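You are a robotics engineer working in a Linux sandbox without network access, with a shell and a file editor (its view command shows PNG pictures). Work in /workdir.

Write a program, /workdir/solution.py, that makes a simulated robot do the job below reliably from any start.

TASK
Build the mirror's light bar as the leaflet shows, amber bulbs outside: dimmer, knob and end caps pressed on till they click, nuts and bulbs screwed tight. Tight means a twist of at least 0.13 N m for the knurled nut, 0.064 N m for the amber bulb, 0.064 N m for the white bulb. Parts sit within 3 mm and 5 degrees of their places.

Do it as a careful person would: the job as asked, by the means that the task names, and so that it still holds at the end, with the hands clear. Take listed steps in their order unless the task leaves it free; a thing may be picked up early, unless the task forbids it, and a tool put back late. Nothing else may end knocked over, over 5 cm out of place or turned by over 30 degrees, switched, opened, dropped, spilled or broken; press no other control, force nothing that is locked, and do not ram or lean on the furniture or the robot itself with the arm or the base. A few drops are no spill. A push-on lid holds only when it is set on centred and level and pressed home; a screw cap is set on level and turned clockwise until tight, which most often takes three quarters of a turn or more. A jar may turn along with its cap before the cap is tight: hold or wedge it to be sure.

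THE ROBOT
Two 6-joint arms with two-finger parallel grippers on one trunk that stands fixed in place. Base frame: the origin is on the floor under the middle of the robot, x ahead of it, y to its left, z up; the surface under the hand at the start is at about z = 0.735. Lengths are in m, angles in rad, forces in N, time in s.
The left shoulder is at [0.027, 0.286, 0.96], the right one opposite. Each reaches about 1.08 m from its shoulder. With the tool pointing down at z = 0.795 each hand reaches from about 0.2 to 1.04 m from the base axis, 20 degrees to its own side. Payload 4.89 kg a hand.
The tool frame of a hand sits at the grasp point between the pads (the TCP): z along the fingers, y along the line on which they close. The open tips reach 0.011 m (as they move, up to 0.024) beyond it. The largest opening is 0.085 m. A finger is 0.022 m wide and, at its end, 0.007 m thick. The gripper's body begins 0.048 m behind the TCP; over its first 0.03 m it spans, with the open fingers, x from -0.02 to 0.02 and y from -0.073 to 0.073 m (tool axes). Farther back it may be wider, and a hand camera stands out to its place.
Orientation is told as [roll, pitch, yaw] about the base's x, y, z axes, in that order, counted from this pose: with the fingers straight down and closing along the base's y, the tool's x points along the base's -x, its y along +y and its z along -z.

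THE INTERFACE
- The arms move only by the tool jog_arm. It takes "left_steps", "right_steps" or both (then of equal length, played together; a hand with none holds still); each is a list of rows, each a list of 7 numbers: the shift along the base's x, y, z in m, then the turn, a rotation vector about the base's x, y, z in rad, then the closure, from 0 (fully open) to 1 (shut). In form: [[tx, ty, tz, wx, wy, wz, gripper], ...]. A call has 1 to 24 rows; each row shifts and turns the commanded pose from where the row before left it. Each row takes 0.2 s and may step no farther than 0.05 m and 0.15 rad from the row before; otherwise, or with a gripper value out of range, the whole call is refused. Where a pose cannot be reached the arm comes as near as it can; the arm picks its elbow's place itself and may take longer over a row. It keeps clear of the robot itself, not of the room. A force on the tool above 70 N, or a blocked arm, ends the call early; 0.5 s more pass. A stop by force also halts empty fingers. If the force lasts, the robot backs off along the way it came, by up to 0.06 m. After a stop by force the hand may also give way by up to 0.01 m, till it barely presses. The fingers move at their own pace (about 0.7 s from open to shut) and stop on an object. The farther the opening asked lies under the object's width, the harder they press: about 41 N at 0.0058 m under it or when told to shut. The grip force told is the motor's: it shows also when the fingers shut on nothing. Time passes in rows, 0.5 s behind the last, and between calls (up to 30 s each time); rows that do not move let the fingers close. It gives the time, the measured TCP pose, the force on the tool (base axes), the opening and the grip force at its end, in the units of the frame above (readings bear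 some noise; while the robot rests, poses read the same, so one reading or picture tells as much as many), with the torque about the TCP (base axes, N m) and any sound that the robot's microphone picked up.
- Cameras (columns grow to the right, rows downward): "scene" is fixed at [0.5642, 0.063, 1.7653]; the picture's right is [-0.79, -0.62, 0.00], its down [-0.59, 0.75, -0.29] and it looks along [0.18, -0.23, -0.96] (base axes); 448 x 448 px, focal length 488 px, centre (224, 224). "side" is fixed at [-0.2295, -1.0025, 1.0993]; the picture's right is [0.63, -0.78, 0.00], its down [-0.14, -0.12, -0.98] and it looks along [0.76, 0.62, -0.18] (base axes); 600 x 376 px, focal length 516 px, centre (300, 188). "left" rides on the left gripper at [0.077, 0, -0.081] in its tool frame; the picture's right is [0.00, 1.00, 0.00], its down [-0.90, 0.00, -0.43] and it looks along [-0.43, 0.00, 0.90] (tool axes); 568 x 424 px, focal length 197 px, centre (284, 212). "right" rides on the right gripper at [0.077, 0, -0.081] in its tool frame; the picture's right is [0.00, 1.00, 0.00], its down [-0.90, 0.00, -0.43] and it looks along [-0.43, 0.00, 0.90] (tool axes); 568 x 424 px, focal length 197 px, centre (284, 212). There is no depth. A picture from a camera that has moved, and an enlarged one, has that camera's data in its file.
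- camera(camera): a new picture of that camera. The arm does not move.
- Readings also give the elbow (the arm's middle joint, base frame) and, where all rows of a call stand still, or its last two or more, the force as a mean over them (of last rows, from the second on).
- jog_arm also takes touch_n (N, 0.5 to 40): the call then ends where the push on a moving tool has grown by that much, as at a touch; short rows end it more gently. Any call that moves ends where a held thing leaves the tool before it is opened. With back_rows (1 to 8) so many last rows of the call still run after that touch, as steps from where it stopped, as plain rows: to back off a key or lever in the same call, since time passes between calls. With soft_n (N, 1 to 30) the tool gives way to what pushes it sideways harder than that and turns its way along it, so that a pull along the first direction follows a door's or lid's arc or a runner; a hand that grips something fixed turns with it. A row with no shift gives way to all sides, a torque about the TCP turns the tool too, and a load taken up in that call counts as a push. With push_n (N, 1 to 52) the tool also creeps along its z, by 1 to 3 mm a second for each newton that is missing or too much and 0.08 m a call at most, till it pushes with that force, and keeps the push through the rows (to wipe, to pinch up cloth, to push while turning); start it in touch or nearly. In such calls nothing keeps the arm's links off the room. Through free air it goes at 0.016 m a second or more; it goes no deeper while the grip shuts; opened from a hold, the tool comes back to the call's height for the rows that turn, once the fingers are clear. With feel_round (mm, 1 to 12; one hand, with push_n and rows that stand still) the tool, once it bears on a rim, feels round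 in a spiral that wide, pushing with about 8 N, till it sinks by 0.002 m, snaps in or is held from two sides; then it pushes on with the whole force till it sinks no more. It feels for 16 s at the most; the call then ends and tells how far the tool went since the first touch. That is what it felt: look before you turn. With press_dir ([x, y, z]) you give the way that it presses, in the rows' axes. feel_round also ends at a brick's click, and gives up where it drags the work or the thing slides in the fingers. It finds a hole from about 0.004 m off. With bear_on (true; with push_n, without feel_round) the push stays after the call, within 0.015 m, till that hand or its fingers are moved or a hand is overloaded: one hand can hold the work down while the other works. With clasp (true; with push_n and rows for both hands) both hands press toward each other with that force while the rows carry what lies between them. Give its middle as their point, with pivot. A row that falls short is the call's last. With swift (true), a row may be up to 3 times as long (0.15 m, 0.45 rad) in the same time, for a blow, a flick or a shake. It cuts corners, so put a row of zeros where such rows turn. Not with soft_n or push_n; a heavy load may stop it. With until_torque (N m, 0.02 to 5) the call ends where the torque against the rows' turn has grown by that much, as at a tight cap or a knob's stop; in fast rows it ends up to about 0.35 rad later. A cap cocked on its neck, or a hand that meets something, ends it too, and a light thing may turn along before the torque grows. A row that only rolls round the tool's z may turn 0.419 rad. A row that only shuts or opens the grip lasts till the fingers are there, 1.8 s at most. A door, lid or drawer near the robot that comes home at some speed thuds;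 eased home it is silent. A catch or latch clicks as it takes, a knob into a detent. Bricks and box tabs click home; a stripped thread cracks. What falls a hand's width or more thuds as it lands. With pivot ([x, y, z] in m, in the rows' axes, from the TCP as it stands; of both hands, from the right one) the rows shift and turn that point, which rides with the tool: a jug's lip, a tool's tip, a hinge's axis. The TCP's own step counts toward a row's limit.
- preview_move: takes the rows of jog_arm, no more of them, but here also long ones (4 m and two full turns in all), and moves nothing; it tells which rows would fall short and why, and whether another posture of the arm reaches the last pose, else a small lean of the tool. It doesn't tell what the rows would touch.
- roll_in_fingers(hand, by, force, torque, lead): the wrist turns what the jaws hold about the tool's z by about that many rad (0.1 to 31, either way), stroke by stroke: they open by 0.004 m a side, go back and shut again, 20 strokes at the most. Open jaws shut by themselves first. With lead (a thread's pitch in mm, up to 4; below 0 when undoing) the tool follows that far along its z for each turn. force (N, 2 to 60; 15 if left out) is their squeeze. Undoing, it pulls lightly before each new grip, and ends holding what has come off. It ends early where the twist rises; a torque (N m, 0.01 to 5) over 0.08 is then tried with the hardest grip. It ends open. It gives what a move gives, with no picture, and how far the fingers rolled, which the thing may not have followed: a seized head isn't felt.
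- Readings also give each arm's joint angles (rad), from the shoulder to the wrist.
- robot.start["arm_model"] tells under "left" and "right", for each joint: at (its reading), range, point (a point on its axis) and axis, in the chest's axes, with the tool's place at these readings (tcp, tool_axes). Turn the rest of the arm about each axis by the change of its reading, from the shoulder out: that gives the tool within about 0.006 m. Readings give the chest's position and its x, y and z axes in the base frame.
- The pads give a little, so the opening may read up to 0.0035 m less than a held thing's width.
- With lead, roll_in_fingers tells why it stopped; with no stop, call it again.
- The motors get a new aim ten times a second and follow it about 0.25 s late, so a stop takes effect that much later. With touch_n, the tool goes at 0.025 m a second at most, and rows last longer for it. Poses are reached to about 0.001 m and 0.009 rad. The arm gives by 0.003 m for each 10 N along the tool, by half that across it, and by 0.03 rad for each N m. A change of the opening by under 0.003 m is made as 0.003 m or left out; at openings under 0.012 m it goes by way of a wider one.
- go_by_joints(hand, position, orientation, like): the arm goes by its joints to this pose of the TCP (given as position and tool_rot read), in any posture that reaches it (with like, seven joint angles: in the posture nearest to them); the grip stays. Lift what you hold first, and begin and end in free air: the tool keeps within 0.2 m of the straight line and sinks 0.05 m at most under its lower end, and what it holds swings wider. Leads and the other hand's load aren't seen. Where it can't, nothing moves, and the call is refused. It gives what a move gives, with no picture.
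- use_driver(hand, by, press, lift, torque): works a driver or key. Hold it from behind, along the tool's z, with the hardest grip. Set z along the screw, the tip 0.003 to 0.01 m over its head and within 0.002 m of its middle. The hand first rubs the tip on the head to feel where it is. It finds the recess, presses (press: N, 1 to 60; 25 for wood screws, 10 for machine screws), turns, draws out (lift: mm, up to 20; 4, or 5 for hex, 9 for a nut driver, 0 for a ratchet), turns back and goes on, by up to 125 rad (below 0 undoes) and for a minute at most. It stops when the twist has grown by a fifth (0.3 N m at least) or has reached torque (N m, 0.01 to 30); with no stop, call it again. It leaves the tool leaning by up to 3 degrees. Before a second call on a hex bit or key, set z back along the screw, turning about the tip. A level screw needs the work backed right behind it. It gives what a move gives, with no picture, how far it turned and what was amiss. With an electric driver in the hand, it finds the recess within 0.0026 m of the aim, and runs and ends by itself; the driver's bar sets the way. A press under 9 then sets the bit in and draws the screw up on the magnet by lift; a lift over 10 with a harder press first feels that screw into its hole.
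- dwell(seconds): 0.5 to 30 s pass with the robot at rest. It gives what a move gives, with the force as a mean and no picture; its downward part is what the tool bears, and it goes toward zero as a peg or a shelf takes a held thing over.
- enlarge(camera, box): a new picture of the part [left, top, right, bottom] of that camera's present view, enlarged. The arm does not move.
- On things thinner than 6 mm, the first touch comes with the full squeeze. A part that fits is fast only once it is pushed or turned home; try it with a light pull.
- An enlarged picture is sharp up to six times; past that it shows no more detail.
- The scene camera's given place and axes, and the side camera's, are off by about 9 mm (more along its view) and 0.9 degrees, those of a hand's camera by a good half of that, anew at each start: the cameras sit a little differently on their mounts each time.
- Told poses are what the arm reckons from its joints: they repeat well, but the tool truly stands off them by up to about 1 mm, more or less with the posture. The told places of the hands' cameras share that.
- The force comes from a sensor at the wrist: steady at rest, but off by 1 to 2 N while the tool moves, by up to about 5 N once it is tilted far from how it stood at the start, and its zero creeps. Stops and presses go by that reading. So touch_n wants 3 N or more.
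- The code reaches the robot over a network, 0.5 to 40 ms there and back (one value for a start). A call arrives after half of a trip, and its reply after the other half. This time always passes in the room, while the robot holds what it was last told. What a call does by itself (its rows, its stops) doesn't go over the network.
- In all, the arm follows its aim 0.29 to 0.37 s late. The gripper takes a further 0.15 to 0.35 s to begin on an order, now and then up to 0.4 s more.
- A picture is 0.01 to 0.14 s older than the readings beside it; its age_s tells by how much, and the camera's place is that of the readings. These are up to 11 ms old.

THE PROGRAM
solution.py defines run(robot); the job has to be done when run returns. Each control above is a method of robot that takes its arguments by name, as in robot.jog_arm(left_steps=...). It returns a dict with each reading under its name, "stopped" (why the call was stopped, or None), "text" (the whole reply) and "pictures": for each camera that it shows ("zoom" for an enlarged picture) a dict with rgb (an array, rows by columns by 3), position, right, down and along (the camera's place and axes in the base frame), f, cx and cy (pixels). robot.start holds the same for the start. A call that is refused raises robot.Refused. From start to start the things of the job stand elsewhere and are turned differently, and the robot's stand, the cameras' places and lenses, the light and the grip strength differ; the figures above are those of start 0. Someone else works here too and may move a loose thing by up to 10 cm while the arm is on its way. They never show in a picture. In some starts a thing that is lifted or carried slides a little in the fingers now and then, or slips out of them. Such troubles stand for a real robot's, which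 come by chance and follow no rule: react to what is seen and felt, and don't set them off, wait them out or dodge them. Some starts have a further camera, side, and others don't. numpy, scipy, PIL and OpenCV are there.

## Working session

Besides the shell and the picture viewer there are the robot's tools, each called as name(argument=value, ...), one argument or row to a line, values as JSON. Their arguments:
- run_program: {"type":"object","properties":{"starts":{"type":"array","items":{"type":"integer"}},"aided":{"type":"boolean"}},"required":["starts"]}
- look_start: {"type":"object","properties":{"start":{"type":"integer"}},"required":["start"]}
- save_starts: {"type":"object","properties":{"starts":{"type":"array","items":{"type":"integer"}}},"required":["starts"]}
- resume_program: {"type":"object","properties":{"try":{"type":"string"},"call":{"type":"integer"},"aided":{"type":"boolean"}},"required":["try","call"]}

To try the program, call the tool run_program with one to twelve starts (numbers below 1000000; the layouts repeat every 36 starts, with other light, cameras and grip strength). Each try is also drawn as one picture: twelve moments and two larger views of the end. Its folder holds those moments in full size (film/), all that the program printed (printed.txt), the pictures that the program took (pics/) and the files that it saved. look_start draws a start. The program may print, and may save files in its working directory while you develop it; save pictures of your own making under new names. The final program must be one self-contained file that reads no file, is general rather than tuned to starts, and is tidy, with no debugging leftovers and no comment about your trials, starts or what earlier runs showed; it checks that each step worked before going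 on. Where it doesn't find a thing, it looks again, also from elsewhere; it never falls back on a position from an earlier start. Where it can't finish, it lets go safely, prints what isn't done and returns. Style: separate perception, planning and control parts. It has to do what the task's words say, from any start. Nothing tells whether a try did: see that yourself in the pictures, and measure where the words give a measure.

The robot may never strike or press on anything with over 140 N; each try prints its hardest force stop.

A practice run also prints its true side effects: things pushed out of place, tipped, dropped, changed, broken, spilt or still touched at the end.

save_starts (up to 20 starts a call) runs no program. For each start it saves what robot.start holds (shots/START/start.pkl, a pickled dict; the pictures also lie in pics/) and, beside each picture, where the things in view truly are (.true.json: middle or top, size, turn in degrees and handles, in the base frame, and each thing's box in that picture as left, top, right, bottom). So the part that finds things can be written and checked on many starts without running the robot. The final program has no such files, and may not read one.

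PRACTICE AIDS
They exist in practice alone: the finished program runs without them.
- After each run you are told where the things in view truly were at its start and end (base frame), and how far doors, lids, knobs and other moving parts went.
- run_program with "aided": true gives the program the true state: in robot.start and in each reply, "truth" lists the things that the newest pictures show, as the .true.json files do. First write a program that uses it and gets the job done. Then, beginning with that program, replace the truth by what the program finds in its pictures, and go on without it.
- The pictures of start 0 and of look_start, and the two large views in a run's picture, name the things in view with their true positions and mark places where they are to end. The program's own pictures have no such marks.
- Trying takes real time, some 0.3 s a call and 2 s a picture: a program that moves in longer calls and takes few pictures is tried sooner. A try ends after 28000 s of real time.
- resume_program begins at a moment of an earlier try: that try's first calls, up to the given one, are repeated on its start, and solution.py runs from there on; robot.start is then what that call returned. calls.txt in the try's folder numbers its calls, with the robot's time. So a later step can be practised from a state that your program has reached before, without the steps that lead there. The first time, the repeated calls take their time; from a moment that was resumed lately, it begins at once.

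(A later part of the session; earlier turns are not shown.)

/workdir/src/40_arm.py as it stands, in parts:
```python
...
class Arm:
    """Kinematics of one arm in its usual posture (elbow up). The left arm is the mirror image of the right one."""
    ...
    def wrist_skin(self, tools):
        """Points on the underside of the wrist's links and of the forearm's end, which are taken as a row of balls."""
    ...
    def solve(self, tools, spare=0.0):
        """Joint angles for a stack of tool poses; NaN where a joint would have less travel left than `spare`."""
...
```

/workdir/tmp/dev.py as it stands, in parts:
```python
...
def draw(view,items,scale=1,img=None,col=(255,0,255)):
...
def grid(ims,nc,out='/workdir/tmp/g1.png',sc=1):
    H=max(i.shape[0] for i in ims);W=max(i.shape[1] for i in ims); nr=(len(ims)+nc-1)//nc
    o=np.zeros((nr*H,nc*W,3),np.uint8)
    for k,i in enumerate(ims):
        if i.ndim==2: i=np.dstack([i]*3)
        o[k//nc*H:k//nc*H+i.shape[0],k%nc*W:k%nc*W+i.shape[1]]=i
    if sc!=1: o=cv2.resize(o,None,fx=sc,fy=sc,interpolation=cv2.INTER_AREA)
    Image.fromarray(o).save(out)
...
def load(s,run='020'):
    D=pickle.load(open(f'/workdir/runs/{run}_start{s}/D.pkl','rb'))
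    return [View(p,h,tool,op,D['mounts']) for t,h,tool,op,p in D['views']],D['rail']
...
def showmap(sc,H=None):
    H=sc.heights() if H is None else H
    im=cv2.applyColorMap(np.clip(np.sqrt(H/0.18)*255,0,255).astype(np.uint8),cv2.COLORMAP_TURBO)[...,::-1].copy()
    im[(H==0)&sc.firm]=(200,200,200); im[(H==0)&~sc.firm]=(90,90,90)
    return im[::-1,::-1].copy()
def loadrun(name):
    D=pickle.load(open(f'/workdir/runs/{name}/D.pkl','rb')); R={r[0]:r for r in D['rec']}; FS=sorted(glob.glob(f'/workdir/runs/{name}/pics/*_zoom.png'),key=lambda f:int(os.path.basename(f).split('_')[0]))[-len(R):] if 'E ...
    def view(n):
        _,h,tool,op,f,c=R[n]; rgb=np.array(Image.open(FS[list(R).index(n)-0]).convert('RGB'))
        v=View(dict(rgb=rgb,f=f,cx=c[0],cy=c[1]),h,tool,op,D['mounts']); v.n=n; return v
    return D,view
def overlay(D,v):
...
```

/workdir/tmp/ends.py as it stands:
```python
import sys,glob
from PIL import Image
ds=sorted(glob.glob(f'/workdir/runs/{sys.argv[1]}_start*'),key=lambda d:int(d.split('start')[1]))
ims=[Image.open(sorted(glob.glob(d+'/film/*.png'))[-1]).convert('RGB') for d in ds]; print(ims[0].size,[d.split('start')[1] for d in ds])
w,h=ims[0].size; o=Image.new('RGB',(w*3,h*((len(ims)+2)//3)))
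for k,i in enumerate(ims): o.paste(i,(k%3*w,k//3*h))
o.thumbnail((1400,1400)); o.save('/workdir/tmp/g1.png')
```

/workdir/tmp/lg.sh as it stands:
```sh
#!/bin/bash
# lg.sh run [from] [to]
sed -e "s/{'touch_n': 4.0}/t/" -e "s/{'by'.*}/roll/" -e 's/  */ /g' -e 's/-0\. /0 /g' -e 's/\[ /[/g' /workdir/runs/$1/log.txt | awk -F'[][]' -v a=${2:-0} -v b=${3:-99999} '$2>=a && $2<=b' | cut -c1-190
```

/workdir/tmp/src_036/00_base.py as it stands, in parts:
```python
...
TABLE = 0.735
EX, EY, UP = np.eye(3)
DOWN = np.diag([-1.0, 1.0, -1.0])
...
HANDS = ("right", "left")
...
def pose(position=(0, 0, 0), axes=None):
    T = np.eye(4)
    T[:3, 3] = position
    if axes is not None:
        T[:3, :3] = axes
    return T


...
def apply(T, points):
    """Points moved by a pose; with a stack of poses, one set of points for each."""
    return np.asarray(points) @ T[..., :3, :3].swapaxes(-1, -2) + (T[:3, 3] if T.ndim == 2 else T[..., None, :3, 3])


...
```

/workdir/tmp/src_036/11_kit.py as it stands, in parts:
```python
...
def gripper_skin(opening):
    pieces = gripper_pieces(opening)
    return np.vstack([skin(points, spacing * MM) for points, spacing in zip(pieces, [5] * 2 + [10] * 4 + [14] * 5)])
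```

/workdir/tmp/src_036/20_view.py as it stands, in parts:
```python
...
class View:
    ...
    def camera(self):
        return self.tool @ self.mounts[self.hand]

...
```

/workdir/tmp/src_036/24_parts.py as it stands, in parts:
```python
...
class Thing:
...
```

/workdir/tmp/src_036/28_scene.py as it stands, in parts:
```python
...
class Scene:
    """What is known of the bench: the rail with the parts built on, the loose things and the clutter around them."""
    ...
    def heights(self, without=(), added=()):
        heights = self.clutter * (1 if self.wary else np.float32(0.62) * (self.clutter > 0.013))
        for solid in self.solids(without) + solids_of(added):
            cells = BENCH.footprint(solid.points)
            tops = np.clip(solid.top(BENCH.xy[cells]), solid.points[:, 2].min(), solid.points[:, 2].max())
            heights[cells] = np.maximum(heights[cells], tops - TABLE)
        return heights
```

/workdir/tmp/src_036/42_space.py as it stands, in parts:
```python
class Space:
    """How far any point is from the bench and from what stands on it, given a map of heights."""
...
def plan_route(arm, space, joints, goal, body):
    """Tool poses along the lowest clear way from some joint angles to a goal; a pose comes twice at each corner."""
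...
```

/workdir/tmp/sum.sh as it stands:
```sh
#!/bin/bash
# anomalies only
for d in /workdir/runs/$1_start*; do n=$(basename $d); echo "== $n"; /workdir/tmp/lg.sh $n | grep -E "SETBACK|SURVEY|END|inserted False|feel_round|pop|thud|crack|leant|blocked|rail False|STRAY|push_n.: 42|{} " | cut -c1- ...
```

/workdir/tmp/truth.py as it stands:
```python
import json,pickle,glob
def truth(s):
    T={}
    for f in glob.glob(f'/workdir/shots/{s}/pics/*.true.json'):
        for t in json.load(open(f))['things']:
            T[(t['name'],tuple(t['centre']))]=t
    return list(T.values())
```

run_program(
  starts=[57,58,59,60,61,62],
)

```text
start 57: the program ran to its end; ended at 1909 s after 597 calls; force stops 0; side effects: none; picture: runs/039_start57/film.png
truly, at the start (base frame, m): lamp rail middle [0.836, -0.116, 0.77], turned -90.0 degrees; steel cover middle [0.928, -0.096, 0.748], turned -93.0 degrees; brass rosette middle [0.75, 0.026, 0.74], turned -133.0 degrees; lamp sleeve middle [0.933, -0.362, 0.746], turned 51.0 degrees; brass rosette middle [0.66, 0.025, 0.74], turned 39.0 degrees; lamp sleeve middle [0.643, -0.166, 0.746], turned 14.0 degrees; brass rosette middle [0.706, -0.061, 0.74], turned -8.0 degrees; lamp sleeve middle [1.025, -0.474, 0.746], turned -123.0 degrees; brass rosette middle [0.754, -0.222, 0.74], turned -80.0 degrees; lamp sleeve middle [0.92, -0.427, 0.746], turned -109.0 degrees; dimmer module middle [0.658, -0.346, 0.75], turned 2.0 degrees; knurled nut middle [0.698, -0.196, 0.743], turned 131.0 degrees; end cap middle [1.057, 0.131, 0.743], turned -58.0 degrees; knurled nut middle [0.732, -0.152, 0.743], turned -56.0 degrees; end cap middle [0.835, -0.427, 0.743], turned 165.0 degrees; dimmer knob middle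 [0.822, -0.357, 0.743], turned -85.0 degrees
truly, at the end (base frame, m): lamp rail middle [0.836, -0.118, 0.77], turned -90.0 degrees; steel cover middle [0.837, -0.117, 0.763], turned -90.0 degrees; brass rosette middle [0.836, 0.024, 0.781], turned -23.0 degrees; lamp sleeve middle [0.836, -0.071, 0.797], turned -156.0 degrees; brass rosette middle [0.836, -0.07, 0.781], turned -21.0 degrees; lamp sleeve middle [0.837, 0.024, 0.797], turned 9.0 degrees; brass rosette middle [0.835, -0.166, 0.781], turned 140.0 degrees; lamp sleeve middle [0.835, -0.26, 0.797], turned -93.0 degrees; brass rosette middle [0.834, -0.26, 0.781], turned -53.0 degrees; lamp sleeve middle [0.835, -0.165, 0.797], turned -154.0 degrees; dimmer module middle [0.835, -0.118, 0.77], turned 90.0 degrees; knurled nut middle [0.835, -0.213, 0.784], turned -171.0 degrees; end cap middle [0.837, 0.08, 0.764], turned -90.0 degrees; knurled nut middle [0.836, -0.023, 0.784], turned -39.0 degrees; end cap middle [0.834, -0.315, 0.764], turned 89.0 degrees; dimmer knob middle [0.835, -0.118, 0.787], turned -144.0 degrees
Setback: the nut is not where it was.
The light bar is built.

start 58: the program ran to its end; ended at 1831 s after 556 calls; force stops 0; side effects: none; picture: runs/039_start58/film.png
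truly, at the start (base frame, m): lamp rail middle [0.778, -0.077, 0.77], turned -94.0 degrees; steel cover middle [0.882, -0.074, 0.748], turned -91.0 degrees; brass rosette middle [0.69, 0.169, 0.74], turned 8.0 degrees; lamp sleeve middle [0.59, -0.433, 0.746], turned -146.0 degrees; brass rosette middle [0.609, 0.082, 0.74], turned 99.0 degrees; lamp sleeve middle [0.585, -0.207, 0.746], turned 99.0 degrees; brass rosette middle [0.587, 0.006, 0.74], turned -18.0 degrees; lamp sleeve middle [0.786, -0.389, 0.746], turned -112.0 degrees; brass rosette middle [0.593, -0.111, 0.74], turned 11.0 degrees; lamp sleeve middle [0.657, -0.185, 0.746], turned 15.0 degrees; dimmer module middle [0.592, -0.307, 0.75], turned 164.0 degrees; knurled nut middle [0.636, -0.252, 0.743], turned 30.0 degrees; end cap middle [0.902, 0.171, 0.743], turned -85.0 degrees; knurled nut middle [0.697, -0.071, 0.743], turned 138.0 degrees; end cap middle [0.908, -0.368, 0.743], turned -8.0 degrees; dimmer knob middle [0.696, -0.354, 0.743], turned 117.0 degrees
truly, at the end (base frame, m): lamp rail middle [0.778, -0.08, 0.77], turned -94.0 degrees; steel cover middle [0.778, -0.08, 0.763], turned -94.0 degrees; brass rosette middle [0.789, 0.062, 0.781], turned 145.0 degrees; lamp sleeve middle [0.767, -0.222, 0.797], turned -167.0 degrees; brass rosette middle [0.781, -0.033, 0.781], turned -41.0 degrees; lamp sleeve middle [0.781, -0.033, 0.797], turned 42.0 degrees; brass rosette middle [0.774, -0.127, 0.781], turned -99.0 degrees; lamp sleeve middle [0.774, -0.127, 0.797], turned 29.0 degrees; brass rosette middle [0.767, -0.222, 0.781], turned 5.0 degrees; lamp sleeve middle [0.789, 0.062, 0.797], turned -1.0 degrees; dimmer module middle [0.778, -0.081, 0.77], turned 86.0 degrees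; knurled nut middle [0.771, -0.175, 0.784], turned 105.0 degrees; end cap middle [0.793, 0.116, 0.764], turned 85.0 degrees; knurled nut middle [0.785, 0.014, 0.784], turned 43.0 degrees; end cap middle [0.763, -0.277, 0.764], turned -94.0 degrees; dimmer knob middle [0.778, -0.081, 0.787], turned -125.0 degrees
The light bar is built.

start 59: the program ran to its end; ended at 1860 s after 572 calls; force stops 0; side effects: none; picture: runs/039_start59/film.png
truly, at the start (base frame, m): lamp rail middle [0.74, -0.115, 0.77], turned -93.0 degrees; steel cover middle [0.83, -0.125, 0.748], turned 89.0 degrees; brass rosette middle [0.597, 0.115, 0.74], turned -70.0 degrees; lamp sleeve middle [0.607, -0.45, 0.746], turned 95.0 degrees; brass rosette middle [0.643, 0.037, 0.74], turned -86.0 degrees; lamp sleeve middle [0.714, -0.422, 0.746], turned 83.0 degrees; brass rosette middle [0.586, -0.048, 0.74], turned -64.0 degrees; lamp sleeve middle [0.903, -0.248, 0.746], turned -119.0 degrees; brass rosette middle [0.571, -0.141, 0.74], turned 156.0 degrees; lamp sleeve middle [0.646, -0.142, 0.746], turned -31.0 degrees; dimmer module middle [0.63, -0.387, 0.75], turned -108.0 degrees; knurled nut middle [0.643, -0.258, 0.743], turned -141.0 degrees; end cap middle [0.938, -0.158, 0.743], turned 27.0 degrees; knurled nut middle [0.574, -0.28, 0.743], turned 59.0 degrees; end cap middle [0.798, -0.412, 0.743], turned -150.0 degrees; dimmer knob middle [0.889, -0.379, 0.743], turned 160.0 degrees
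truly, at the end (base frame, m): lamp rail middle [0.741, -0.122, 0.77], turned -93.0 degrees; steel cover middle [0.74, -0.121, 0.763], turned 87.0 degrees; brass rosette middle [0.748, 0.021, 0.781], turned 59.0 degrees; lamp sleeve middle [0.733, -0.264, 0.797], turned 137.0 degrees; brass rosette middle [0.743, -0.074, 0.781], turned -116.0 degrees; lamp sleeve middle [0.738, -0.169, 0.797], turned 128.0 degrees; brass rosette middle [0.738, -0.169, 0.781], turned -70.0 degrees; lamp sleeve middle [0.743, -0.074, 0.797], turned -171.0 degrees; brass rosette middle [0.732, -0.264, 0.781], turned -148.0 degrees; lamp sleeve middle [0.747, 0.021, 0.797], turned -77.0 degrees; dimmer module middle [0.741, -0.122, 0.77], turned 87.0 degrees; knurled nut middle [0.746, -0.027, 0.784], turned -73.0 degrees; end cap middle [0.73, -0.319, 0.764], turned -93.0 degrees; knurled nut middle [0.736, -0.217, 0.784], turned -56.0 degrees; end cap middle [0.751, 0.075, 0.764], turned 87.0 degrees; dimmer knob middle [0.741, -0.122, 0.787], turned 40.0 degrees
The light bar is built.

start 60: the program ran to its end; ended at 1934 s after 597 calls; force stops 0; side effects: none; picture: runs/039_start60/film.png
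truly, at the start (base frame, m): lamp rail middle [0.729, -0.126, 0.77], turned -83.0 degrees; steel cover middle [0.878, -0.165, 0.748], turned 97.0 degrees; brass rosette middle [0.601, 0.053, 0.74], turned -31.0 degrees; lamp sleeve middle [0.558, -0.426, 0.746], turned -95.0 degrees; brass rosette middle [0.533, -0.055, 0.74], turned -30.0 degrees; lamp sleeve middle [0.708, -0.418, 0.746], turned 10.0 degrees; brass rosette middle [0.612, -0.035, 0.74], turned 2.0 degrees; lamp sleeve middle [0.883, -0.397, 0.746], turned -56.0 degrees; brass rosette middle [0.62, -0.127, 0.74], turned 48.0 degrees; lamp sleeve middle [0.736, -0.493, 0.746], turned -175.0 degrees; dimmer module middle [0.551, -0.542, 0.75], turned 88.0 degrees; knurled nut middle [0.628, -0.408, 0.743], turned -21.0 degrees; end cap middle [0.894, 0.062, 0.743], turned 84.0 degrees; knurled nut middle [0.588, -0.211, 0.743], turned 73.0 degrees; end cap middle [0.545, -0.268, 0.743], turned -174.0 degrees; dimmer knob middle [0.676, -0.475, 0.743], turned 113.0 degrees
truly, at the end (base frame, m): lamp rail middle [0.732, -0.129, 0.77], turned -82.0 degrees; steel cover middle [0.731, -0.129, 0.763], turned 98.0 degrees; brass rosette middle [0.712, 0.012, 0.781], turned -129.0 degrees; lamp sleeve middle [0.738, -0.176, 0.797], turned 48.0 degrees; brass rosette middle [0.738, -0.176, 0.781], turned -42.0 degrees; lamp sleeve middle [0.725, -0.082, 0.797], turned 109.0 degrees; brass rosette middle [0.725, -0.082, 0.781], turned 39.0 degrees; lamp sleeve middle [0.712, 0.012, 0.797], turned 57.0 degrees; brass rosette middle [0.751, -0.27, 0.781], turned -49.0 degrees; lamp sleeve middle [0.751, -0.27, 0.797], turned 87.0 degrees; dimmer module middle [0.732, -0.129, 0.77], turned 98.0 degrees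; knurled nut middle [0.745, -0.223, 0.784], turned 16.0 degrees; end cap middle [0.705, 0.066, 0.764], turned 98.0 degrees; knurled nut middle [0.719, -0.035, 0.784], turned 50.0 degrees; end cap middle [0.759, -0.325, 0.764], turned 98.0 degrees; dimmer knob middle [0.732, -0.129, 0.787], turned -143.0 degrees
Setback: the rosette is not where it was.
The light bar is built.

start 61: the program ran to its end; ended at 1844 s after 546 calls; force stops 0; side effects: none; picture: runs/039_start61/film.png
truly, at the start (base frame, m): lamp rail middle [0.725, -0.03, 0.77], turned -89.0 degrees; steel cover middle [0.814, -0.051, 0.748], turned -91.0 degrees; brass rosette middle [0.634, 0.071, 0.74], turned -33.0 degrees; lamp sleeve middle [0.687, -0.29, 0.746], turned 65.0 degrees; brass rosette middle [0.531, 0.079, 0.74], turned 63.0 degrees; lamp sleeve middle [0.859, -0.346, 0.746], turned -22.0 degrees; brass rosette middle [0.551, -0.046, 0.74], turned 110.0 degrees; lamp sleeve middle [1.003, -0.294, 0.746], turned 153.0 degrees; brass rosette middle [0.766, -0.335, 0.74], turned -36.0 degrees; lamp sleeve middle [0.633, -0.216, 0.746], turned -103.0 degrees; dimmer module middle [0.576, -0.149, 0.75], turned -61.0 degrees; knurled nut middle [0.637, -0.112, 0.743], turned 109.0 degrees; end cap middle [0.942, 0.234, 0.743], turned 149.0 degrees; knurled nut middle [0.629, -0.05, 0.743], turned 146.0 degrees; end cap middle [0.881, -0.231, 0.743], turned -18.0 degrees; dimmer knob middle [0.945, -0.293, 0.743], turned 1.0 degrees
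truly, at the end (base frame, m): lamp rail middle [0.722, -0.033, 0.77], turned -90.0 degrees; steel cover middle [0.723, -0.034, 0.763], turned -90.0 degrees; brass rosette middle [0.721, 0.015, 0.781], turned -49.0 degrees; lamp sleeve middle [0.722, 0.014, 0.797], turned 19.0 degrees; brass rosette middle [0.721, 0.109, 0.781], turned 138.0 degrees; lamp sleeve middle [0.722, -0.175, 0.797], turned 113.0 degrees; brass rosette middle [0.722, -0.081, 0.781], turned 129.0 degrees; lamp sleeve middle [0.722, -0.08, 0.797], turned -168.0 degrees; brass rosette middle [0.722, -0.176, 0.781], turned 87.0 degrees; lamp sleeve middle [0.721, 0.11, 0.797], turned -152.0 degrees; dimmer module middle [0.722, -0.033, 0.77], turned 90.0 degrees; knurled nut middle [0.722, -0.128, 0.784], turned -175.0 degrees; end cap middle [0.721, 0.164, 0.764], turned 90.0 degrees; knurled nut middle [0.722, 0.062, 0.784], turned -160.0 degrees; end cap middle [0.723, -0.231, 0.764], turned -90.0 degrees; dimmer knob middle [0.722, -0.033, 0.787], turned 28.0 degrees
The light bar is built.

start 62: the program ran to its end; ended at 2401 s after 808 calls; force stops 0; side effects: globe bulb on the floor; picture: runs/039_start62/film.png
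truly, at the start (base frame, m): lamp rail middle [0.72, -0.233, 0.77], turned -93.0 degrees; steel cover middle [0.833, -0.191, 0.748], turned -90.0 degrees; brass rosette middle [0.899, 0.102, 0.74], turned -175.0 degrees; lamp sleeve middle [0.542, -0.5, 0.746], turned -163.0 degrees; brass rosette middle [0.624, -0.103, 0.74], turned -107.0 degrees; lamp sleeve middle [0.619, -0.524, 0.746], turned 54.0 degrees; brass rosette middle [0.526, -0.004, 0.74], turned 124.0 degrees; lamp sleeve middle [0.639, -0.227, 0.746], turned -156.0 degrees; brass rosette middle [0.565, -0.217, 0.74], turned -43.0 degrees; lamp sleeve middle [0.843, -0.547, 0.746], turned -147.0 degrees; dimmer module middle [0.627, -0.325, 0.75], turned 122.0 degrees; knurled nut middle [0.63, -0.442, 0.743], turned 32.0 degrees; end cap middle [0.858, 0.034, 0.749], turned -91.0 degrees; knurled nut middle [0.526, -0.387, 0.743], turned -51.0 degrees; end cap middle [0.819, -0.425, 0.749], turned -122.0 degrees; dimmer knob middle [0.889, -0.458, 0.743], turned -164.0 degrees
truly, at the end (base frame, m): lamp rail middle [0.72, -0.232, 0.77], turned -94.0 degrees; steel cover middle [0.721, -0.232, 0.763], turned -94.0 degrees; brass rosette middle [0.73, -0.09, 0.781], turned 60.0 degrees; lamp sleeve middle [0.724, -0.185, 0.797], turned -165.0 degrees; brass rosette middle [0.717, -0.28, 0.781], turned 10.0 degrees; lamp sleeve middle [0.717, -0.28, 0.797], turned 63.0 degrees; brass rosette middle [0.723, -0.184, 0.781], turned 167.0 degrees; lamp sleeve middle [0.729, -0.09, 0.797], turned -173.0 degrees; brass rosette middle [0.712, -0.374, 0.781], turned -3.0 degrees; lamp sleeve middle [0.712, -0.374, 0.797], turned -61.0 degrees; dimmer module middle [0.721, -0.232, 0.77], turned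 86.0 degrees; knurled nut middle [0.714, -0.327, 0.784], turned 49.0 degrees; end cap middle [0.733, -0.035, 0.764], turned -94.0 degrees; knurled nut middle [0.727, -0.137, 0.784], turned 81.0 degrees; end cap middle [0.708, -0.429, 0.764], turned 86.0 degrees; dimmer knob middle [0.721, -0.232, 0.787], turned -153.0 degrees
Setback: the white bulb is not where it was.
Setback: the white bulb is not where it was.
Setback: something keeps the fingers from the white bulb.
Setback: something keeps the fingers from the white bulb.
Setback: the white bulb is not between the fingers.
Setback: something keeps the fingers from the white bulb.
Setback: something keeps the fingers from the white bulb.
Not done: the white bulb at -48 mm.
```

```bash
cd /workdir && tmp/sum.sh 039; python3 tmp/ends.py 039; python3 tmp/e3.py 039
```

```text
== 039_start57
[40] SURVEY 284s [0.8356, -0.1157] 90.3 19 19 cov:0.86 rac:0.70 cap:0.96 kno:0.95 sle:0.95 sle:0.93 cap:0.89 sle:0.87 dim:0.84 sle
[70] r {'push_n': 11, 'feel_round': 3} z 46.2 F [3.2 -1.4 6.9] op 0.0301 the right tool went since the first touch=[0.0001, -0.001
[130] SETBACK the nut is not where it was
[171] SURVEY 565s [0.8332, -0.1159] 90.0 16 16 rac:0.68 sle:0.98 sle:0.98 cap:0.98 kno:0.97 sle:0.96 cap:0.87 sle:0.86 ros:0.80 wh
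[259] r {'push_n': 11, 'feel_round': 3} z 71.1 F [-0.5 0.5 1.2] op 0.0239 snap it sank and bears again, or is held from two sides 
[315] rail False [-0.2 0.3 0. ] -0.16 sup 0.87 n 41 [2.1 0.27]
[451] rail False [-1.1 0.4 0. ] -0.43 sup 0.84 n 48 [0.33 0.46]
[461] rail False [-0.1 1.6 0 ] 0.17 sup 0.53 n 37 [0.87 0.84]
[597] END 1353s
== 039_start58
[39] SURVEY 292s [0.7781, -0.077] 85.6 19 19 cov:0.92 rac:0.67 kno:0.98 cap:0.97 nut:0.97 nut:0.92 sle:0.91 sle:0.89 whi:0.87 cap:
[196] rail False [0.2 -0.5 0. ] 0.15 sup 0.90 n 37 [2.56 0.41]
[248] rail False [0.1 0.2 0 ] -0.02 sup 0.98 n 47 [1.97 0.31]
[556] END 1270s
== 039_start59
[39] SURVEY 294s [0.7402, -0.1153] 87.3 19 19 cov:0.97 rac:0.75 kno:0.95 sle:0.88 sle:0.86 whi:0.82 cap:0.82 amb:0.80 cap:0.78 ros
[70] r {'push_n': 11, 'feel_round': 3} z 44.6 F [2.8 1.6 8. ] op 0.0301 the right tool went since the first touch=[-0.0012, -0.002
[98] rail False [0.5 0. -0.2] 0.06 sup 0.61 n 43 [0.33 0.27]
[120] rail False [-1. -1.7 -0.1] -0.33 sup 0.87 n 46 [0.51 0.26]
[201] rail False [0.4 -1. 0 ] 0.34 sup 0.90 n 38 [2.38 0.31]
[252] rail False [0.3 0.2 -0.1] -0.07 sup 0.91 n 48 [2.06 0.29]
[339] rail False [-0.3 0.9 -0.3] -0.13 sup 0.58 n 92 [0.62 0.14]
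[420] rail False [0.2 -0.2 -0.1] -0.21 sup 0.62 n 40 [0.55 0.32]
[546] rail False [0.4 -0.5 -0.2] -1.05 sup 0.59 n 77 [0.41 0.23]
[572] END 1291s
== 039_start60
[39] SURVEY 282s [0.7294, -0.1258] 97.5 19 19 cov:0.95 rac:0.78 kno:0.98 sle:0.94 sle:0.94 nut:0.93 cap:0.92 whi:0.89 cap:0.88 sle
[106] rail False [0.3 -0.1 0. ] 0.12 sup 0.61 n 46 [0.32 0.26]
[190] rail False [-0.7 -0.4 0. ] -0.25 sup 0.83 n 34 [2.89 0.51]
[320] SETBACK the rosette is not where it was
[362] SURVEY 813s [0.7302, -0.1273] 97.9 9 9 rac:0.79 sle:0.99 sle:0.94 sle:0.90 whi:0.88 whi:0.83 ros:0.82 amb:0.79 sle:0.78 amb:
[570] rail False [0 0.3 0 ] -0.26 sup 0.98 n 45 [0.68 0.39]
[597] END 1351s
== 039_start61
[39] SURVEY 298s [0.7252, -0.0303] 90.9 19 19 cov:0.91 rac:0.68 sle:0.99 sle:0.99 kno:0.98 cap:0.97 sle:0.96 cap:0.96 nut:0.96 nut
[194] rail False [-9.9 4.8 0. ] 2.71 sup 0.70 n 32 [2.49 0.4 ]
[247] rail False [-1.6 -0.3 0. ] -0.24 sup 0.93 n 38 [2.68 0.35]
[546] END 1262s
== 039_start62
[40] SURVEY 275s [0.7204, -0.2333] 86.7 19 19 cov:0.89 rac:0.85 kno:0.93 ros:0.93 cap:0.89 sle:0.88 cap:0.84 sle:0.83 sle:0.82 ros
[198] rail False [-1.1 0. 0 ] -0.11 sup 0.91 n 39 [2.53 0.4 ]
[405] r {} z 93.4 F [-0.7 1.4 0. ] op 0.058 thud 
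[410] SETBACK the white bulb is not where it was
[453] SURVEY 962s [0.7208, -0.2319] 86.2 3 3 rac:0.84 whi:0.77 amb:0.58 whi:0.40
[532] SETBACK the white bulb is not where it was
[576] STRAY white bulb ([0.7589, 0.3845, 0.7856], [0.31, 0.68, -0.67], 0.67)
[576] SURVEY 1282s [0.7209, -0.2323] 86.2 1 1 rac:0.93 whi:0.67
[584] SETBACK something keeps the fingers from the white bulb
[627] STRAY white bulb ([0.7483, 0.3759, 0.8028], [-0.5, -0.52, 0.7], 0.57)
[627] SURVEY 1397s [0.7208, -0.2322] 86.2 1 1 rac:0.96 whi:0.57
[645] SETBACK something keeps the fingers from the white bulb
[688] STRAY white bulb ([0.7602, 0.3799, 0.7847], [0.64, -0.08, -0.76], 0.51)
[688] SURVEY 1519s [0.7207, -0.2321] 86.2 1 1 rac:0.93 whi:0.51
[700] SETBACK the white bulb is not between the fingers
[744] STRAY white bulb ([0.759, 0.3849, 0.7853], [0.38, 0.72, -0.58], 0.63)
[744] SURVEY 1647s [0.7208, -0.2322] 86.2 1 1 rac:0.94 whi:0.63
[756] SETBACK something keeps the fingers from the white bulb
[799] STRAY white bulb ([0.748, 0.3761, 0.8026], [-0.56, -0.43, 0.71], 0.55)
[799] SURVEY 1758s [0.7208, -0.2322] 86.2 1 1 rac:0.96 whi:0.55
[805] SETBACK something keeps the fingers from the white bulb
[808] END 1771s
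(640, 400) ['57', '58', '59', '60', '61', '62']
23 first touch hist [ 0  0 18  5  0  0  0  0  0] lateral pct [0.4 1.  1.1] z [ 7.6  7.8  9.   9.8 10.2]
Counter({'37': 4, '62': 3, '67': 2, '48': 2, '43': 2, '12': 1, '70': 1, '69': 1, '42': 1, '25': 1, '66': 1, '0': 1, '29': 1, '51': 1, '55': 1})
039_start57 477 ('12', '12') 5.7 0.3 10.1 1 False 1 []
039_start57 509 ('28', '70') 3.0 0.1 7.6 1 False 1 []
039_start57 545 ('28', '67') 4.0 0.0 8.6 1 False 1 []
039_start57 579 ('41', '48') 3.5 1.1 7.9 1 False 1 []
039_start58 440 ('22', '69') 4.1 0.7 8.5 1 False 1 []
039_start58 473 ('37', '42') 4.6 0.4 9.0 1 False 1 []
039_start58 506 ('41', '43') 5.6 0.8 9.8 1 False 1 []
039_start58 538 ('25', '25') 4.6 0.6 9.1 1 False 1 []
039_start59 454 ('30', '48') 4.5 1.0 9.0 1 False 1 []
039_start59 487 ('30', '43') 5.2 0.4 9.7 1 False 1 []
039_start59 518 ('30', '66') 4.5 0.9 8.7 1 False 1 []
039_start59 554 ('37', '37') 4.6 0.7 9.0 1 False 1 []
039_start60 464 ('0', '0') 5.8 0.0 10.2 1 False 1 []
039_start60 510 ('37', '37') 4.3 1.0 8.8 1 False 1 []
039_start60 543 ('12', '62') 3.4 0.2 7.8 1 False 1 []
039_start60 579 ('45', '29') 4.9 0.0 9.3 1 False 1 []
039_start61 428 ('37', '37') 4.8 0.5 9.1 1 False 1 []
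039_start61 462 ('37', '37') 5.1 0.3 9.5 1 False 1 []
039_start61 495 ('30', '67') 4.1 0.2 8.3 1 False 1 []
039_start61 528 ('12', '62') 3.5 0.4 7.8 1 False 1 []
039_start62 383 ('25', '51') 4.6 0.4 9.1 1 False 1 []
039_start62 471 ('12', '62') 3.6 0.1 8.0 1 False 1 []
039_start62 505 ('22', '55') 4.5 0.1 8.7 1 False 1 []
```

View /workdir/tmp/g1.png

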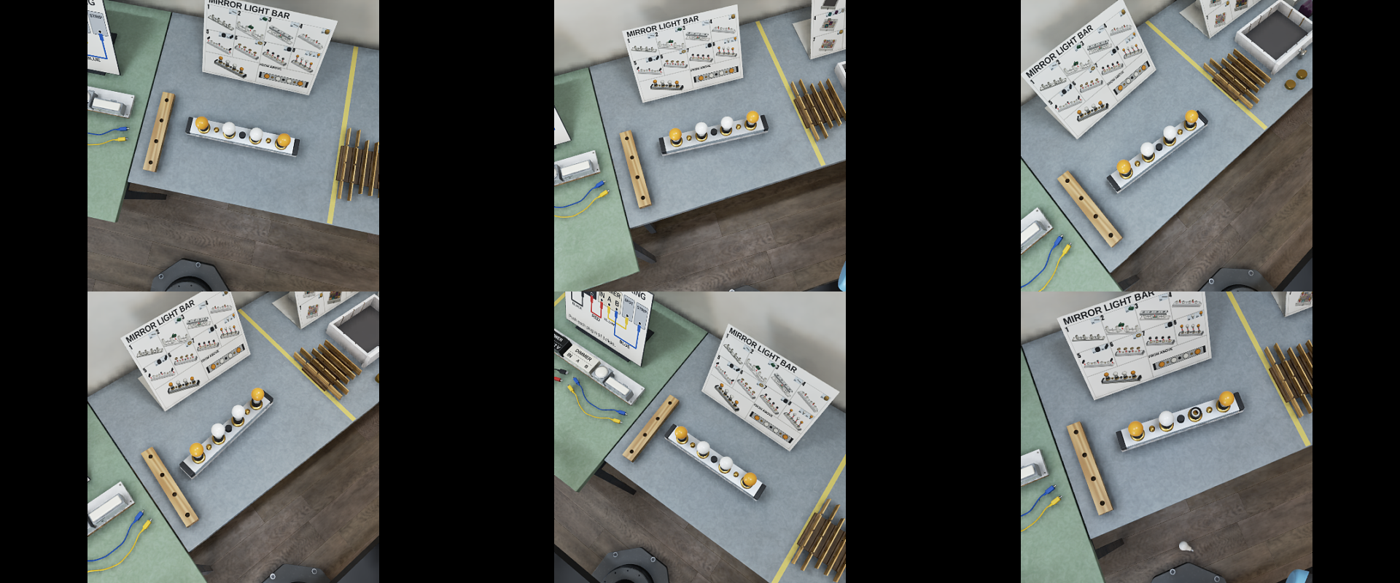

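```bash
cd /workdir && tmp/lg.sh 039_start62 392 412 | cut -c1-160; tmp/lg.sh 039_start62 453 456 | cut -c1-160; python3 - <<'E'
exec(open('/workdir/tmp/dev.py').read())
import zlib
D,view=loadrun('039_start62'); ns=[r[0] for r in D['rec'] if 392<r[0]<412]; print(ns)
S=D['states'][max(k for k in D['states'] if k<400)]
print([(a[0],a[1][:3,3].round(3),a[1][:3,2].round(2),round(a[2],2)) for a in S['loose']])
grid([overlay(D,view(n)) for n in ns[:6]],3,sc=0.85)
E
```

```text
[392] r roll z 121.1 F [0.2 1.1 0.3] op 0.0635 fingers rolled=16.214 strokes=7
[393] r roll z 121.3 F [-0.3 1.5 -0.1] op 0.0635 fingers rolled=0.506 strokes=1
[394] r roll z 121.4 F [-0.7 1.3 0.8] op 0.0635 fingers rolled=0.506 strokes=1
[395] r roll z 121.6 F [0.1 1.8 0.6] op 0.0635 fingers rolled=0.506 strokes=1
[396] r roll z 122.1 F [-0.1 0.9 0.1] op 0.0633 fingers rolled=0.506 strokes=1
[397] r roll z 122.6 F [-1. 1.3 0.4] op 0.064 the twist at the wrist rose to the torque asked for fingers rolled=0.14 strokes=2
[400] rail True [-0.5 0. -0.1] -0.1 sup 0.93 n 161 [0.33 0.15]
[400] seated? [-0.2 0.4 0.5 0 0 0. ] 1.00
[400] MOVE 885s white bulb right at [0.612, 0.029] tilt 22,55 cost 2.2 -> the white bulb at -48 mm
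[404] part white bulb [0. 0. 0. 0. 0. 0.] merit 0.00 sup 0.00
[404] part white bulb [-2.4 -1.8 0 0. 0. -6.1] merit 0.00 sup 0.08
[405] r {} z 93.4 F [-0.7 1.4 0. ] op 0.058 thud 
[406] part white bulb [0.4 1.5 0. 0. 0 0.6] merit 0.00 sup 0.06
[406] part white bulb [2.7 -1. 0. 0 0. -0.6] merit 0.04 sup 0.22
[408] part white bulb [0. 0. 0. 0. 0. 0.] merit 0.00 sup 0.00
[408] part white bulb [3.1 -0.1 0 0 0 -4.6] merit 0.00 sup 0.18
[410] part white bulb [0. 0. 0. 0. 0. 0.] merit 0.00 sup 0.00
[410] part white bulb [-0.3 1. 0. 0 0 7.5] merit 0.00 sup 0.24
[410] SETBACK the white bulb is not where it was
[453] rail True [0.2 0. 0.2] -0.02 sup 0.89 n 3003 [0.05 0.06]
[453] seated? [0. -0.4 4.1 0 0. 0 ] 0.06
[453] seated? [0.5 0.1 0 -0.1 0.1 0 ] 0.11
[453] seated? [0.8 -0.1 0.2 0 0.1 0 ] 0.10
[453] SURVEY 962s [0.7208, -0.2319] 86.2 3 3 rac:0.84 whi:0.77 amb:0.58 whi:0.40
[453] MOVE 964s white bulb left at [0.708, 0.182] tilt 12,62 cost 2.6 -> the white bulb at +48 mm
[400, 404, 406, 408, 410]
[('rack', array([0.696, 0.087, 0.735]), array([-0., -0.,  1.]), np.float64(0.85)), ('amber bulb', array([0.787, 0.162, 0.757]), array([0.87, 0.4 , 0.28]), np.float64(0.79)), ('white bulb', array([0.711, 0.182, 0.757]), array([-0.96,  0.03,  0.28]), np.float64(0.77)), ('white bulb', array([0.608, 0.029, 0.757]), array([0.96, 0.06, 0.28]), np.float64(0.71)), ('amber bulb', array([0.73 , 0.028, 0.757]), array([-0.92,  0.25,  0.28]), np.float64(0.64))]
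```

View /workdir/tmp/g1.png

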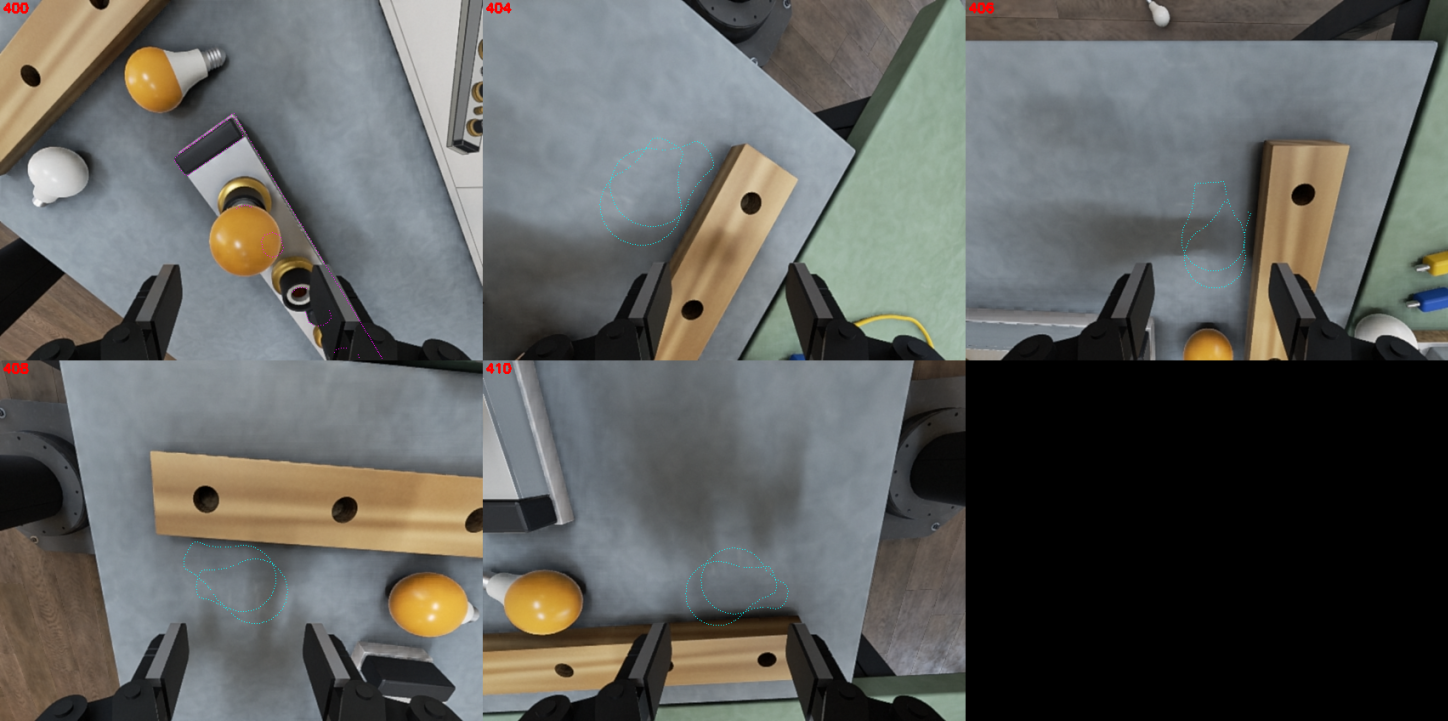

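```bash
cd /workdir && grep -E "^(39[89]|40[0-7]) " runs/039_start62/calls.txt; cat > tmp/e12.py <<'E'
exec(open('/workdir/tmp/dev.py').read())
import zlib
D,view=loadrun('039_start62'); R={r[0]:r for r in D['rec']}
S=D['states'][400]
sc=Scene(); sc.rail=S['rail']; sc.built=[Thing(*a) for a in S['built']]; sc.loose=[Thing(*a) for a in S['loose']]; sc.clutter,sc.firm=pickle.loads(zlib.decompress(S['maps']))
st=pickle.load(open(f'shots/{62%36}/start.pkl','rb')); arms={h:Arm(st,h) for h in HANDS}; sp=Space(sc.heights())
for n in (400,404,406): print(n,R[n][1],R[n][2][:3,3]-TABLE*UP,R[n][2][:3,2],R[n][3])
b=[t for t in sc.loose if t.kind=='white bulb' and t.pose[1,3]<0.1][0]; print(b.pose[:3,3])
def show(h,A,B,op):
    body=gripper_skin(round(op,3)); rt=plan_route(arms[h],sp,arms[h].solve(A),B,body)
    for T in rt:
        P=np.vstack([apply(T,body),arms[h].wrist_skin(T)]); k=P[:,2].argmin()
        print(h,T[:3,3].round(3),'low',(P[k]-TABLE*UP).round(3),'to bulb',round(np.linalg.norm(P-b.pose[:3,3],axis=1).min()-0.022,3))
park=lambda s:pose((0.42,s*0.57,1.08),DOWN)
show('right',park(-1),R[404][2],R[404][3]); print(); show('right',R[404][2],R[406][2],R[404][3])
ims=[draw(view(n),[(t.shape,t.pose) for t in sc.loose]) for n in (400,404,406)]
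im=showmap(sc); ims.append(im[150:450,150:718])
grid(ims,2)
v=view(406); 
E
python3 tmp/e12.py
```

```text
398 1203.8 s jog_arm
399 1205.5 s jog_arm
400 1205.5 s enlarge
401 1208.8 s jog_arm
402 1214.7 s jog_arm
403 1216.5 s jog_arm
404 1216.5 s enlarge
405 1220.2 s jog_arm
406 1220.2 s enlarge
407 1223.6 s jog_arm
400 right [ 0.7292 -0.0893  0.1673] [-0.0046 -0.0028 -1.    ] 0.064
404 right [0.6214 0.0751 0.0811] [-0.3328  0.1585 -0.9296] 0.058
406 right [0.6012 0.0287 0.0934] [ 0.     0.002 -1.   ] 0.058
[0.6078 0.0289 0.7572]
right [ 0.442 -0.56   1.08 ] low [ 0.432 -0.596  0.325] to bulb 0.627
right [ 0.465 -0.548  1.079] low [ 0.478 -0.582  0.323] to bulb 0.611
right [ 0.487 -0.534  1.077] low [ 0.501 -0.568  0.321] to bulb 0.594
right [ 0.509 -0.518  1.074] low [ 0.523 -0.551  0.317] to bulb 0.575
right [ 0.53 -0.5   1.07] low [ 0.545 -0.532  0.313] to bulb 0.555
right [ 0.551 -0.48   1.065] low [ 0.567 -0.512  0.307] to bulb 0.534
right [ 0.571 -0.458  1.06 ] low [ 0.587 -0.489  0.301] to bulb 0.511
right [ 0.589 -0.434  1.053] low [ 0.606 -0.464  0.294] to bulb 0.486
right [ 0.607 -0.408  1.045] low [ 0.624 -0.438  0.285] to bulb 0.461
right [ 0.623 -0.381  1.037] low [ 0.641 -0.41   0.276] to bulb 0.433
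right [ 0.637 -0.352  1.027] low [ 0.655 -0.38   0.266] to bulb 0.405
right [ 0.649 -0.321  1.017] low [ 0.668 -0.348  0.255] to bulb 0.376
right [ 0.659 -0.289  1.005] low [ 0.679 -0.315  0.243] to bulb 0.345
right [ 0.668 -0.255  0.993] low [ 0.687 -0.281  0.23 ] to bulb 0.313
right [ 0.673 -0.22   0.98 ] low [ 0.693 -0.245  0.217] to bulb 0.281
right [ 0.677 -0.185  0.966] low [ 0.696 -0.209  0.202] to bulb 0.248
right [ 0.677 -0.148  0.951] low [ 0.697 -0.172  0.187] to bulb 0.214
right [ 0.675 -0.111  0.935] low [ 0.695 -0.134  0.171] to bulb 0.182
right [ 0.67  -0.073  0.919] low [ 0.69  -0.096  0.154] to bulb 0.15
right [ 0.662 -0.036  0.902] low [ 0.682 -0.058  0.136] to bulb 0.122
right [0.652 0.002 0.884] low [ 0.672 -0.02   0.118] to bulb 0.098
right [0.638 0.039 0.865] low [0.658 0.018 0.099] to bulb 0.067
right [0.621 0.075 0.846] low [0.641 0.055 0.08 ] to bulb 0.043
right [0.621 0.075 0.846] low [0.641 0.055 0.08 ] to bulb 0.043
right [0.622 0.075 0.831] low [0.641 0.055 0.065] to bulb 0.029
right [0.621 0.075 0.816] low [0.641 0.055 0.05 ] to bulb 0.016
right [0.621 0.075 0.816] low [0.641 0.055 0.05 ] to bulb 0.016

right [0.622 0.075 0.831] low [0.641 0.055 0.065] to bulb 0.029
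right [0.621 0.075 0.846] low [0.641 0.055 0.08 ] to bulb 0.043
right [0.621 0.075 0.846] low [0.641 0.055 0.08 ] to bulb 0.043
right [0.618 0.068 0.844] low [0.638 0.044 0.08 ] to bulb 0.041
right [0.615 0.061 0.843] low [0.634 0.034 0.081] to bulb 0.041
right [0.612 0.053 0.843] low [0.629 0.024 0.082] to bulb 0.041
right [0.609 0.045 0.843] low [0.624 0.013 0.085] to bulb 0.043
right [0.605 0.037 0.844] low [0.619 0.003 0.088] to bulb 0.047
right [0.601 0.029 0.846] low [ 0.612 -0.007  0.092] to bulb 0.053
right [0.601 0.029 0.846] low [ 0.612 -0.007  0.092] to bulb 0.053
right [0.601 0.029 0.837] low [ 0.612 -0.007  0.083] to bulb 0.045
right [0.601 0.029 0.828] low [ 0.612 -0.007  0.074] to bulb 0.037
right [0.601 0.029 0.828] low [ 0.612 -0.007  0.074] to bulb 0.037
```

View /workdir/tmp/g1.png

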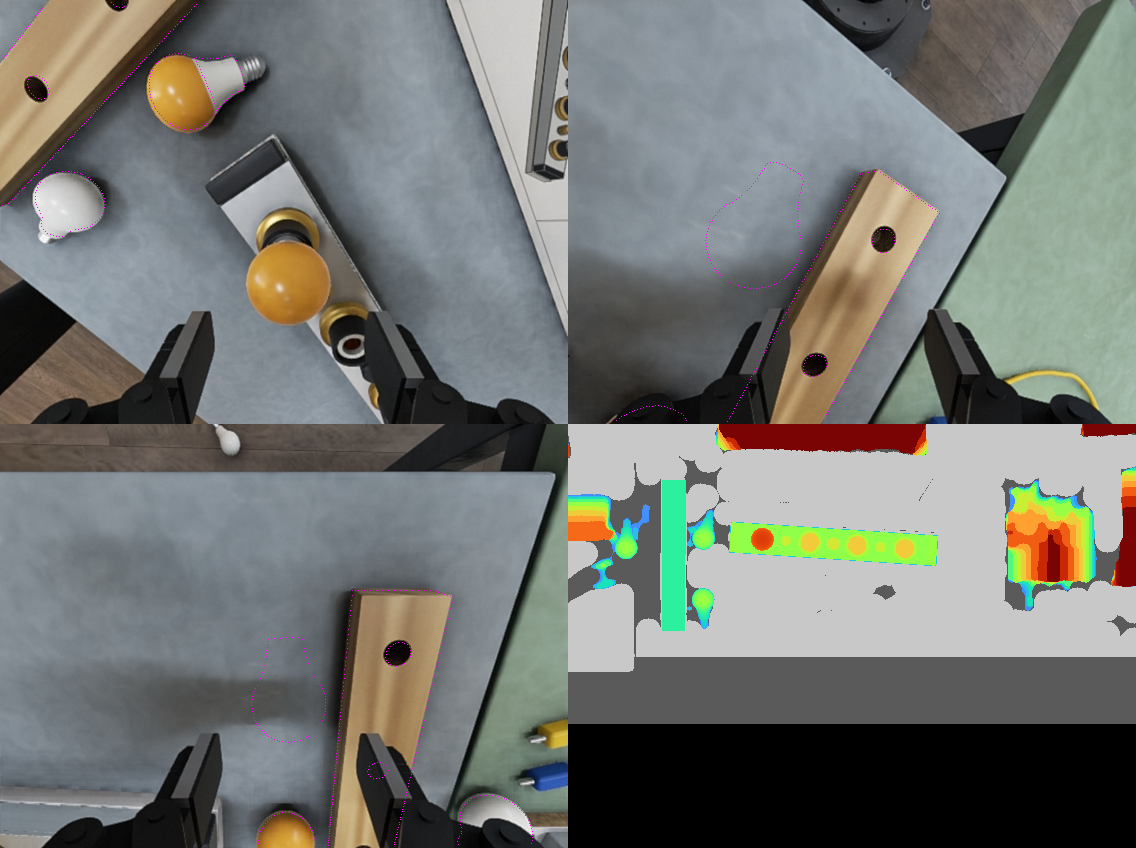

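```bash
cd /workdir && sed -i "s/^show('right',park(-1),R\[404\]\[2\],R\[404\]\[3\]); print(); show.*/show('right',R[400][2],R[404][2],R[404][3])/" tmp/e12.py && python3 tmp/e12.py | tail -32; ls runs/039_start62/film; cat runs/039_start62/printed.txt | head
```

```text
404 right [0.6214 0.0751 0.0811] [-0.3328  0.1585 -0.9296] 0.058
406 right [0.6012 0.0287 0.0934] [ 0.     0.002 -1.   ] 0.058
[0.6078 0.0289 0.7572]
right [ 0.73  -0.089  0.924] low [ 0.765 -0.102  0.17 ] to bulb 0.176
right [ 0.729 -0.089  0.946] low [ 0.765 -0.102  0.191] to bulb 0.193
right [ 0.729 -0.089  0.946] low [ 0.765 -0.102  0.191] to bulb 0.193
right [ 0.725 -0.081  0.945] low [ 0.761 -0.089  0.19 ] to bulb 0.187
right [ 0.721 -0.072  0.945] low [ 0.75  -0.095  0.189] to bulb 0.182
right [ 0.716 -0.064  0.944] low [ 0.748 -0.083  0.188] to bulb 0.178
right [ 0.712 -0.056  0.944] low [ 0.745 -0.07   0.187] to bulb 0.174
right [ 0.707 -0.048  0.943] low [ 0.742 -0.057  0.186] to bulb 0.17
right [ 0.703 -0.039  0.943] low [ 0.738 -0.043  0.185] to bulb 0.168
right [ 0.698 -0.031  0.943] low [ 0.733 -0.03   0.184] to bulb 0.165
right [ 0.693 -0.023  0.942] low [ 0.728 -0.017  0.184] to bulb 0.163
right [ 0.688 -0.015  0.942] low [ 0.721 -0.004  0.184] to bulb 0.161
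right [ 0.683 -0.007  0.942] low [0.714 0.009 0.184] to bulb 0.159
right [0.678 0.    0.942] low [0.707 0.021 0.184] to bulb 0.157
right [0.672 0.008 0.942] low [0.698 0.033 0.185] to bulb 0.155
right [0.667 0.016 0.942] low [ 0.656 -0.019  0.186] to bulb 0.153
right [0.662 0.024 0.943] low [ 0.655 -0.012  0.185] to bulb 0.151
right [0.656 0.031 0.943] low [ 0.654 -0.004  0.184] to bulb 0.149
right [0.65  0.039 0.943] low [0.652 0.005 0.183] to bulb 0.147
right [0.645 0.046 0.944] low [0.651 0.014 0.182] to bulb 0.144
right [0.639 0.053 0.944] low [0.649 0.023 0.181] to bulb 0.142
right [0.633 0.061 0.945] low [0.647 0.033 0.18 ] to bulb 0.141
right [0.627 0.068 0.945] low [0.644 0.044 0.18 ] to bulb 0.141
right [0.621 0.075 0.946] low [0.641 0.055 0.18 ] to bulb 0.141
right [0.621 0.075 0.946] low [0.641 0.055 0.18 ] to bulb 0.141
right [0.624 0.076 0.902] low [0.644 0.056 0.136] to bulb 0.098
right [0.624 0.076 0.859] low [0.644 0.056 0.092] to bulb 0.056
right [0.621 0.075 0.816] low [0.641 0.055 0.05 ] to bulb 0.016
right [0.621 0.075 0.816] low [0.641 0.055 0.05 ] to bulb 0.016
00_0s.png
01_39s.png
02_108s.png
03_177s.png
04_303s.png
05_530s.png
06_783s.png
07_1076s.png
08_1461s.png
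09_1820s.png
10_2160s.png
11_2401s.png
Setback: the white bulb is not where it was.
Setback: the white bulb is not where it was.
Setback: something keeps the fingers from the white bulb.
Setback: something keeps the fingers from the white bulb.
Setback: the white bulb is not between the fingers.
Setback: something keeps the fingers from the white bulb.
Setback: something keeps the fingers from the white bulb.
Not done: the white bulb at -48 mm.
```

```bash
cd /workdir && cat > solution.py <<'E'
def run(robot):
    for k in range(6):
        robot.enlarge(camera="right", box=[60,20,508,354])
        robot.camera(camera="scene")
        r=robot.dwell(seconds=0.5)
        print(r["t"], r.get("heard"), r["right_position"])
E
```

```text
(no output)
```

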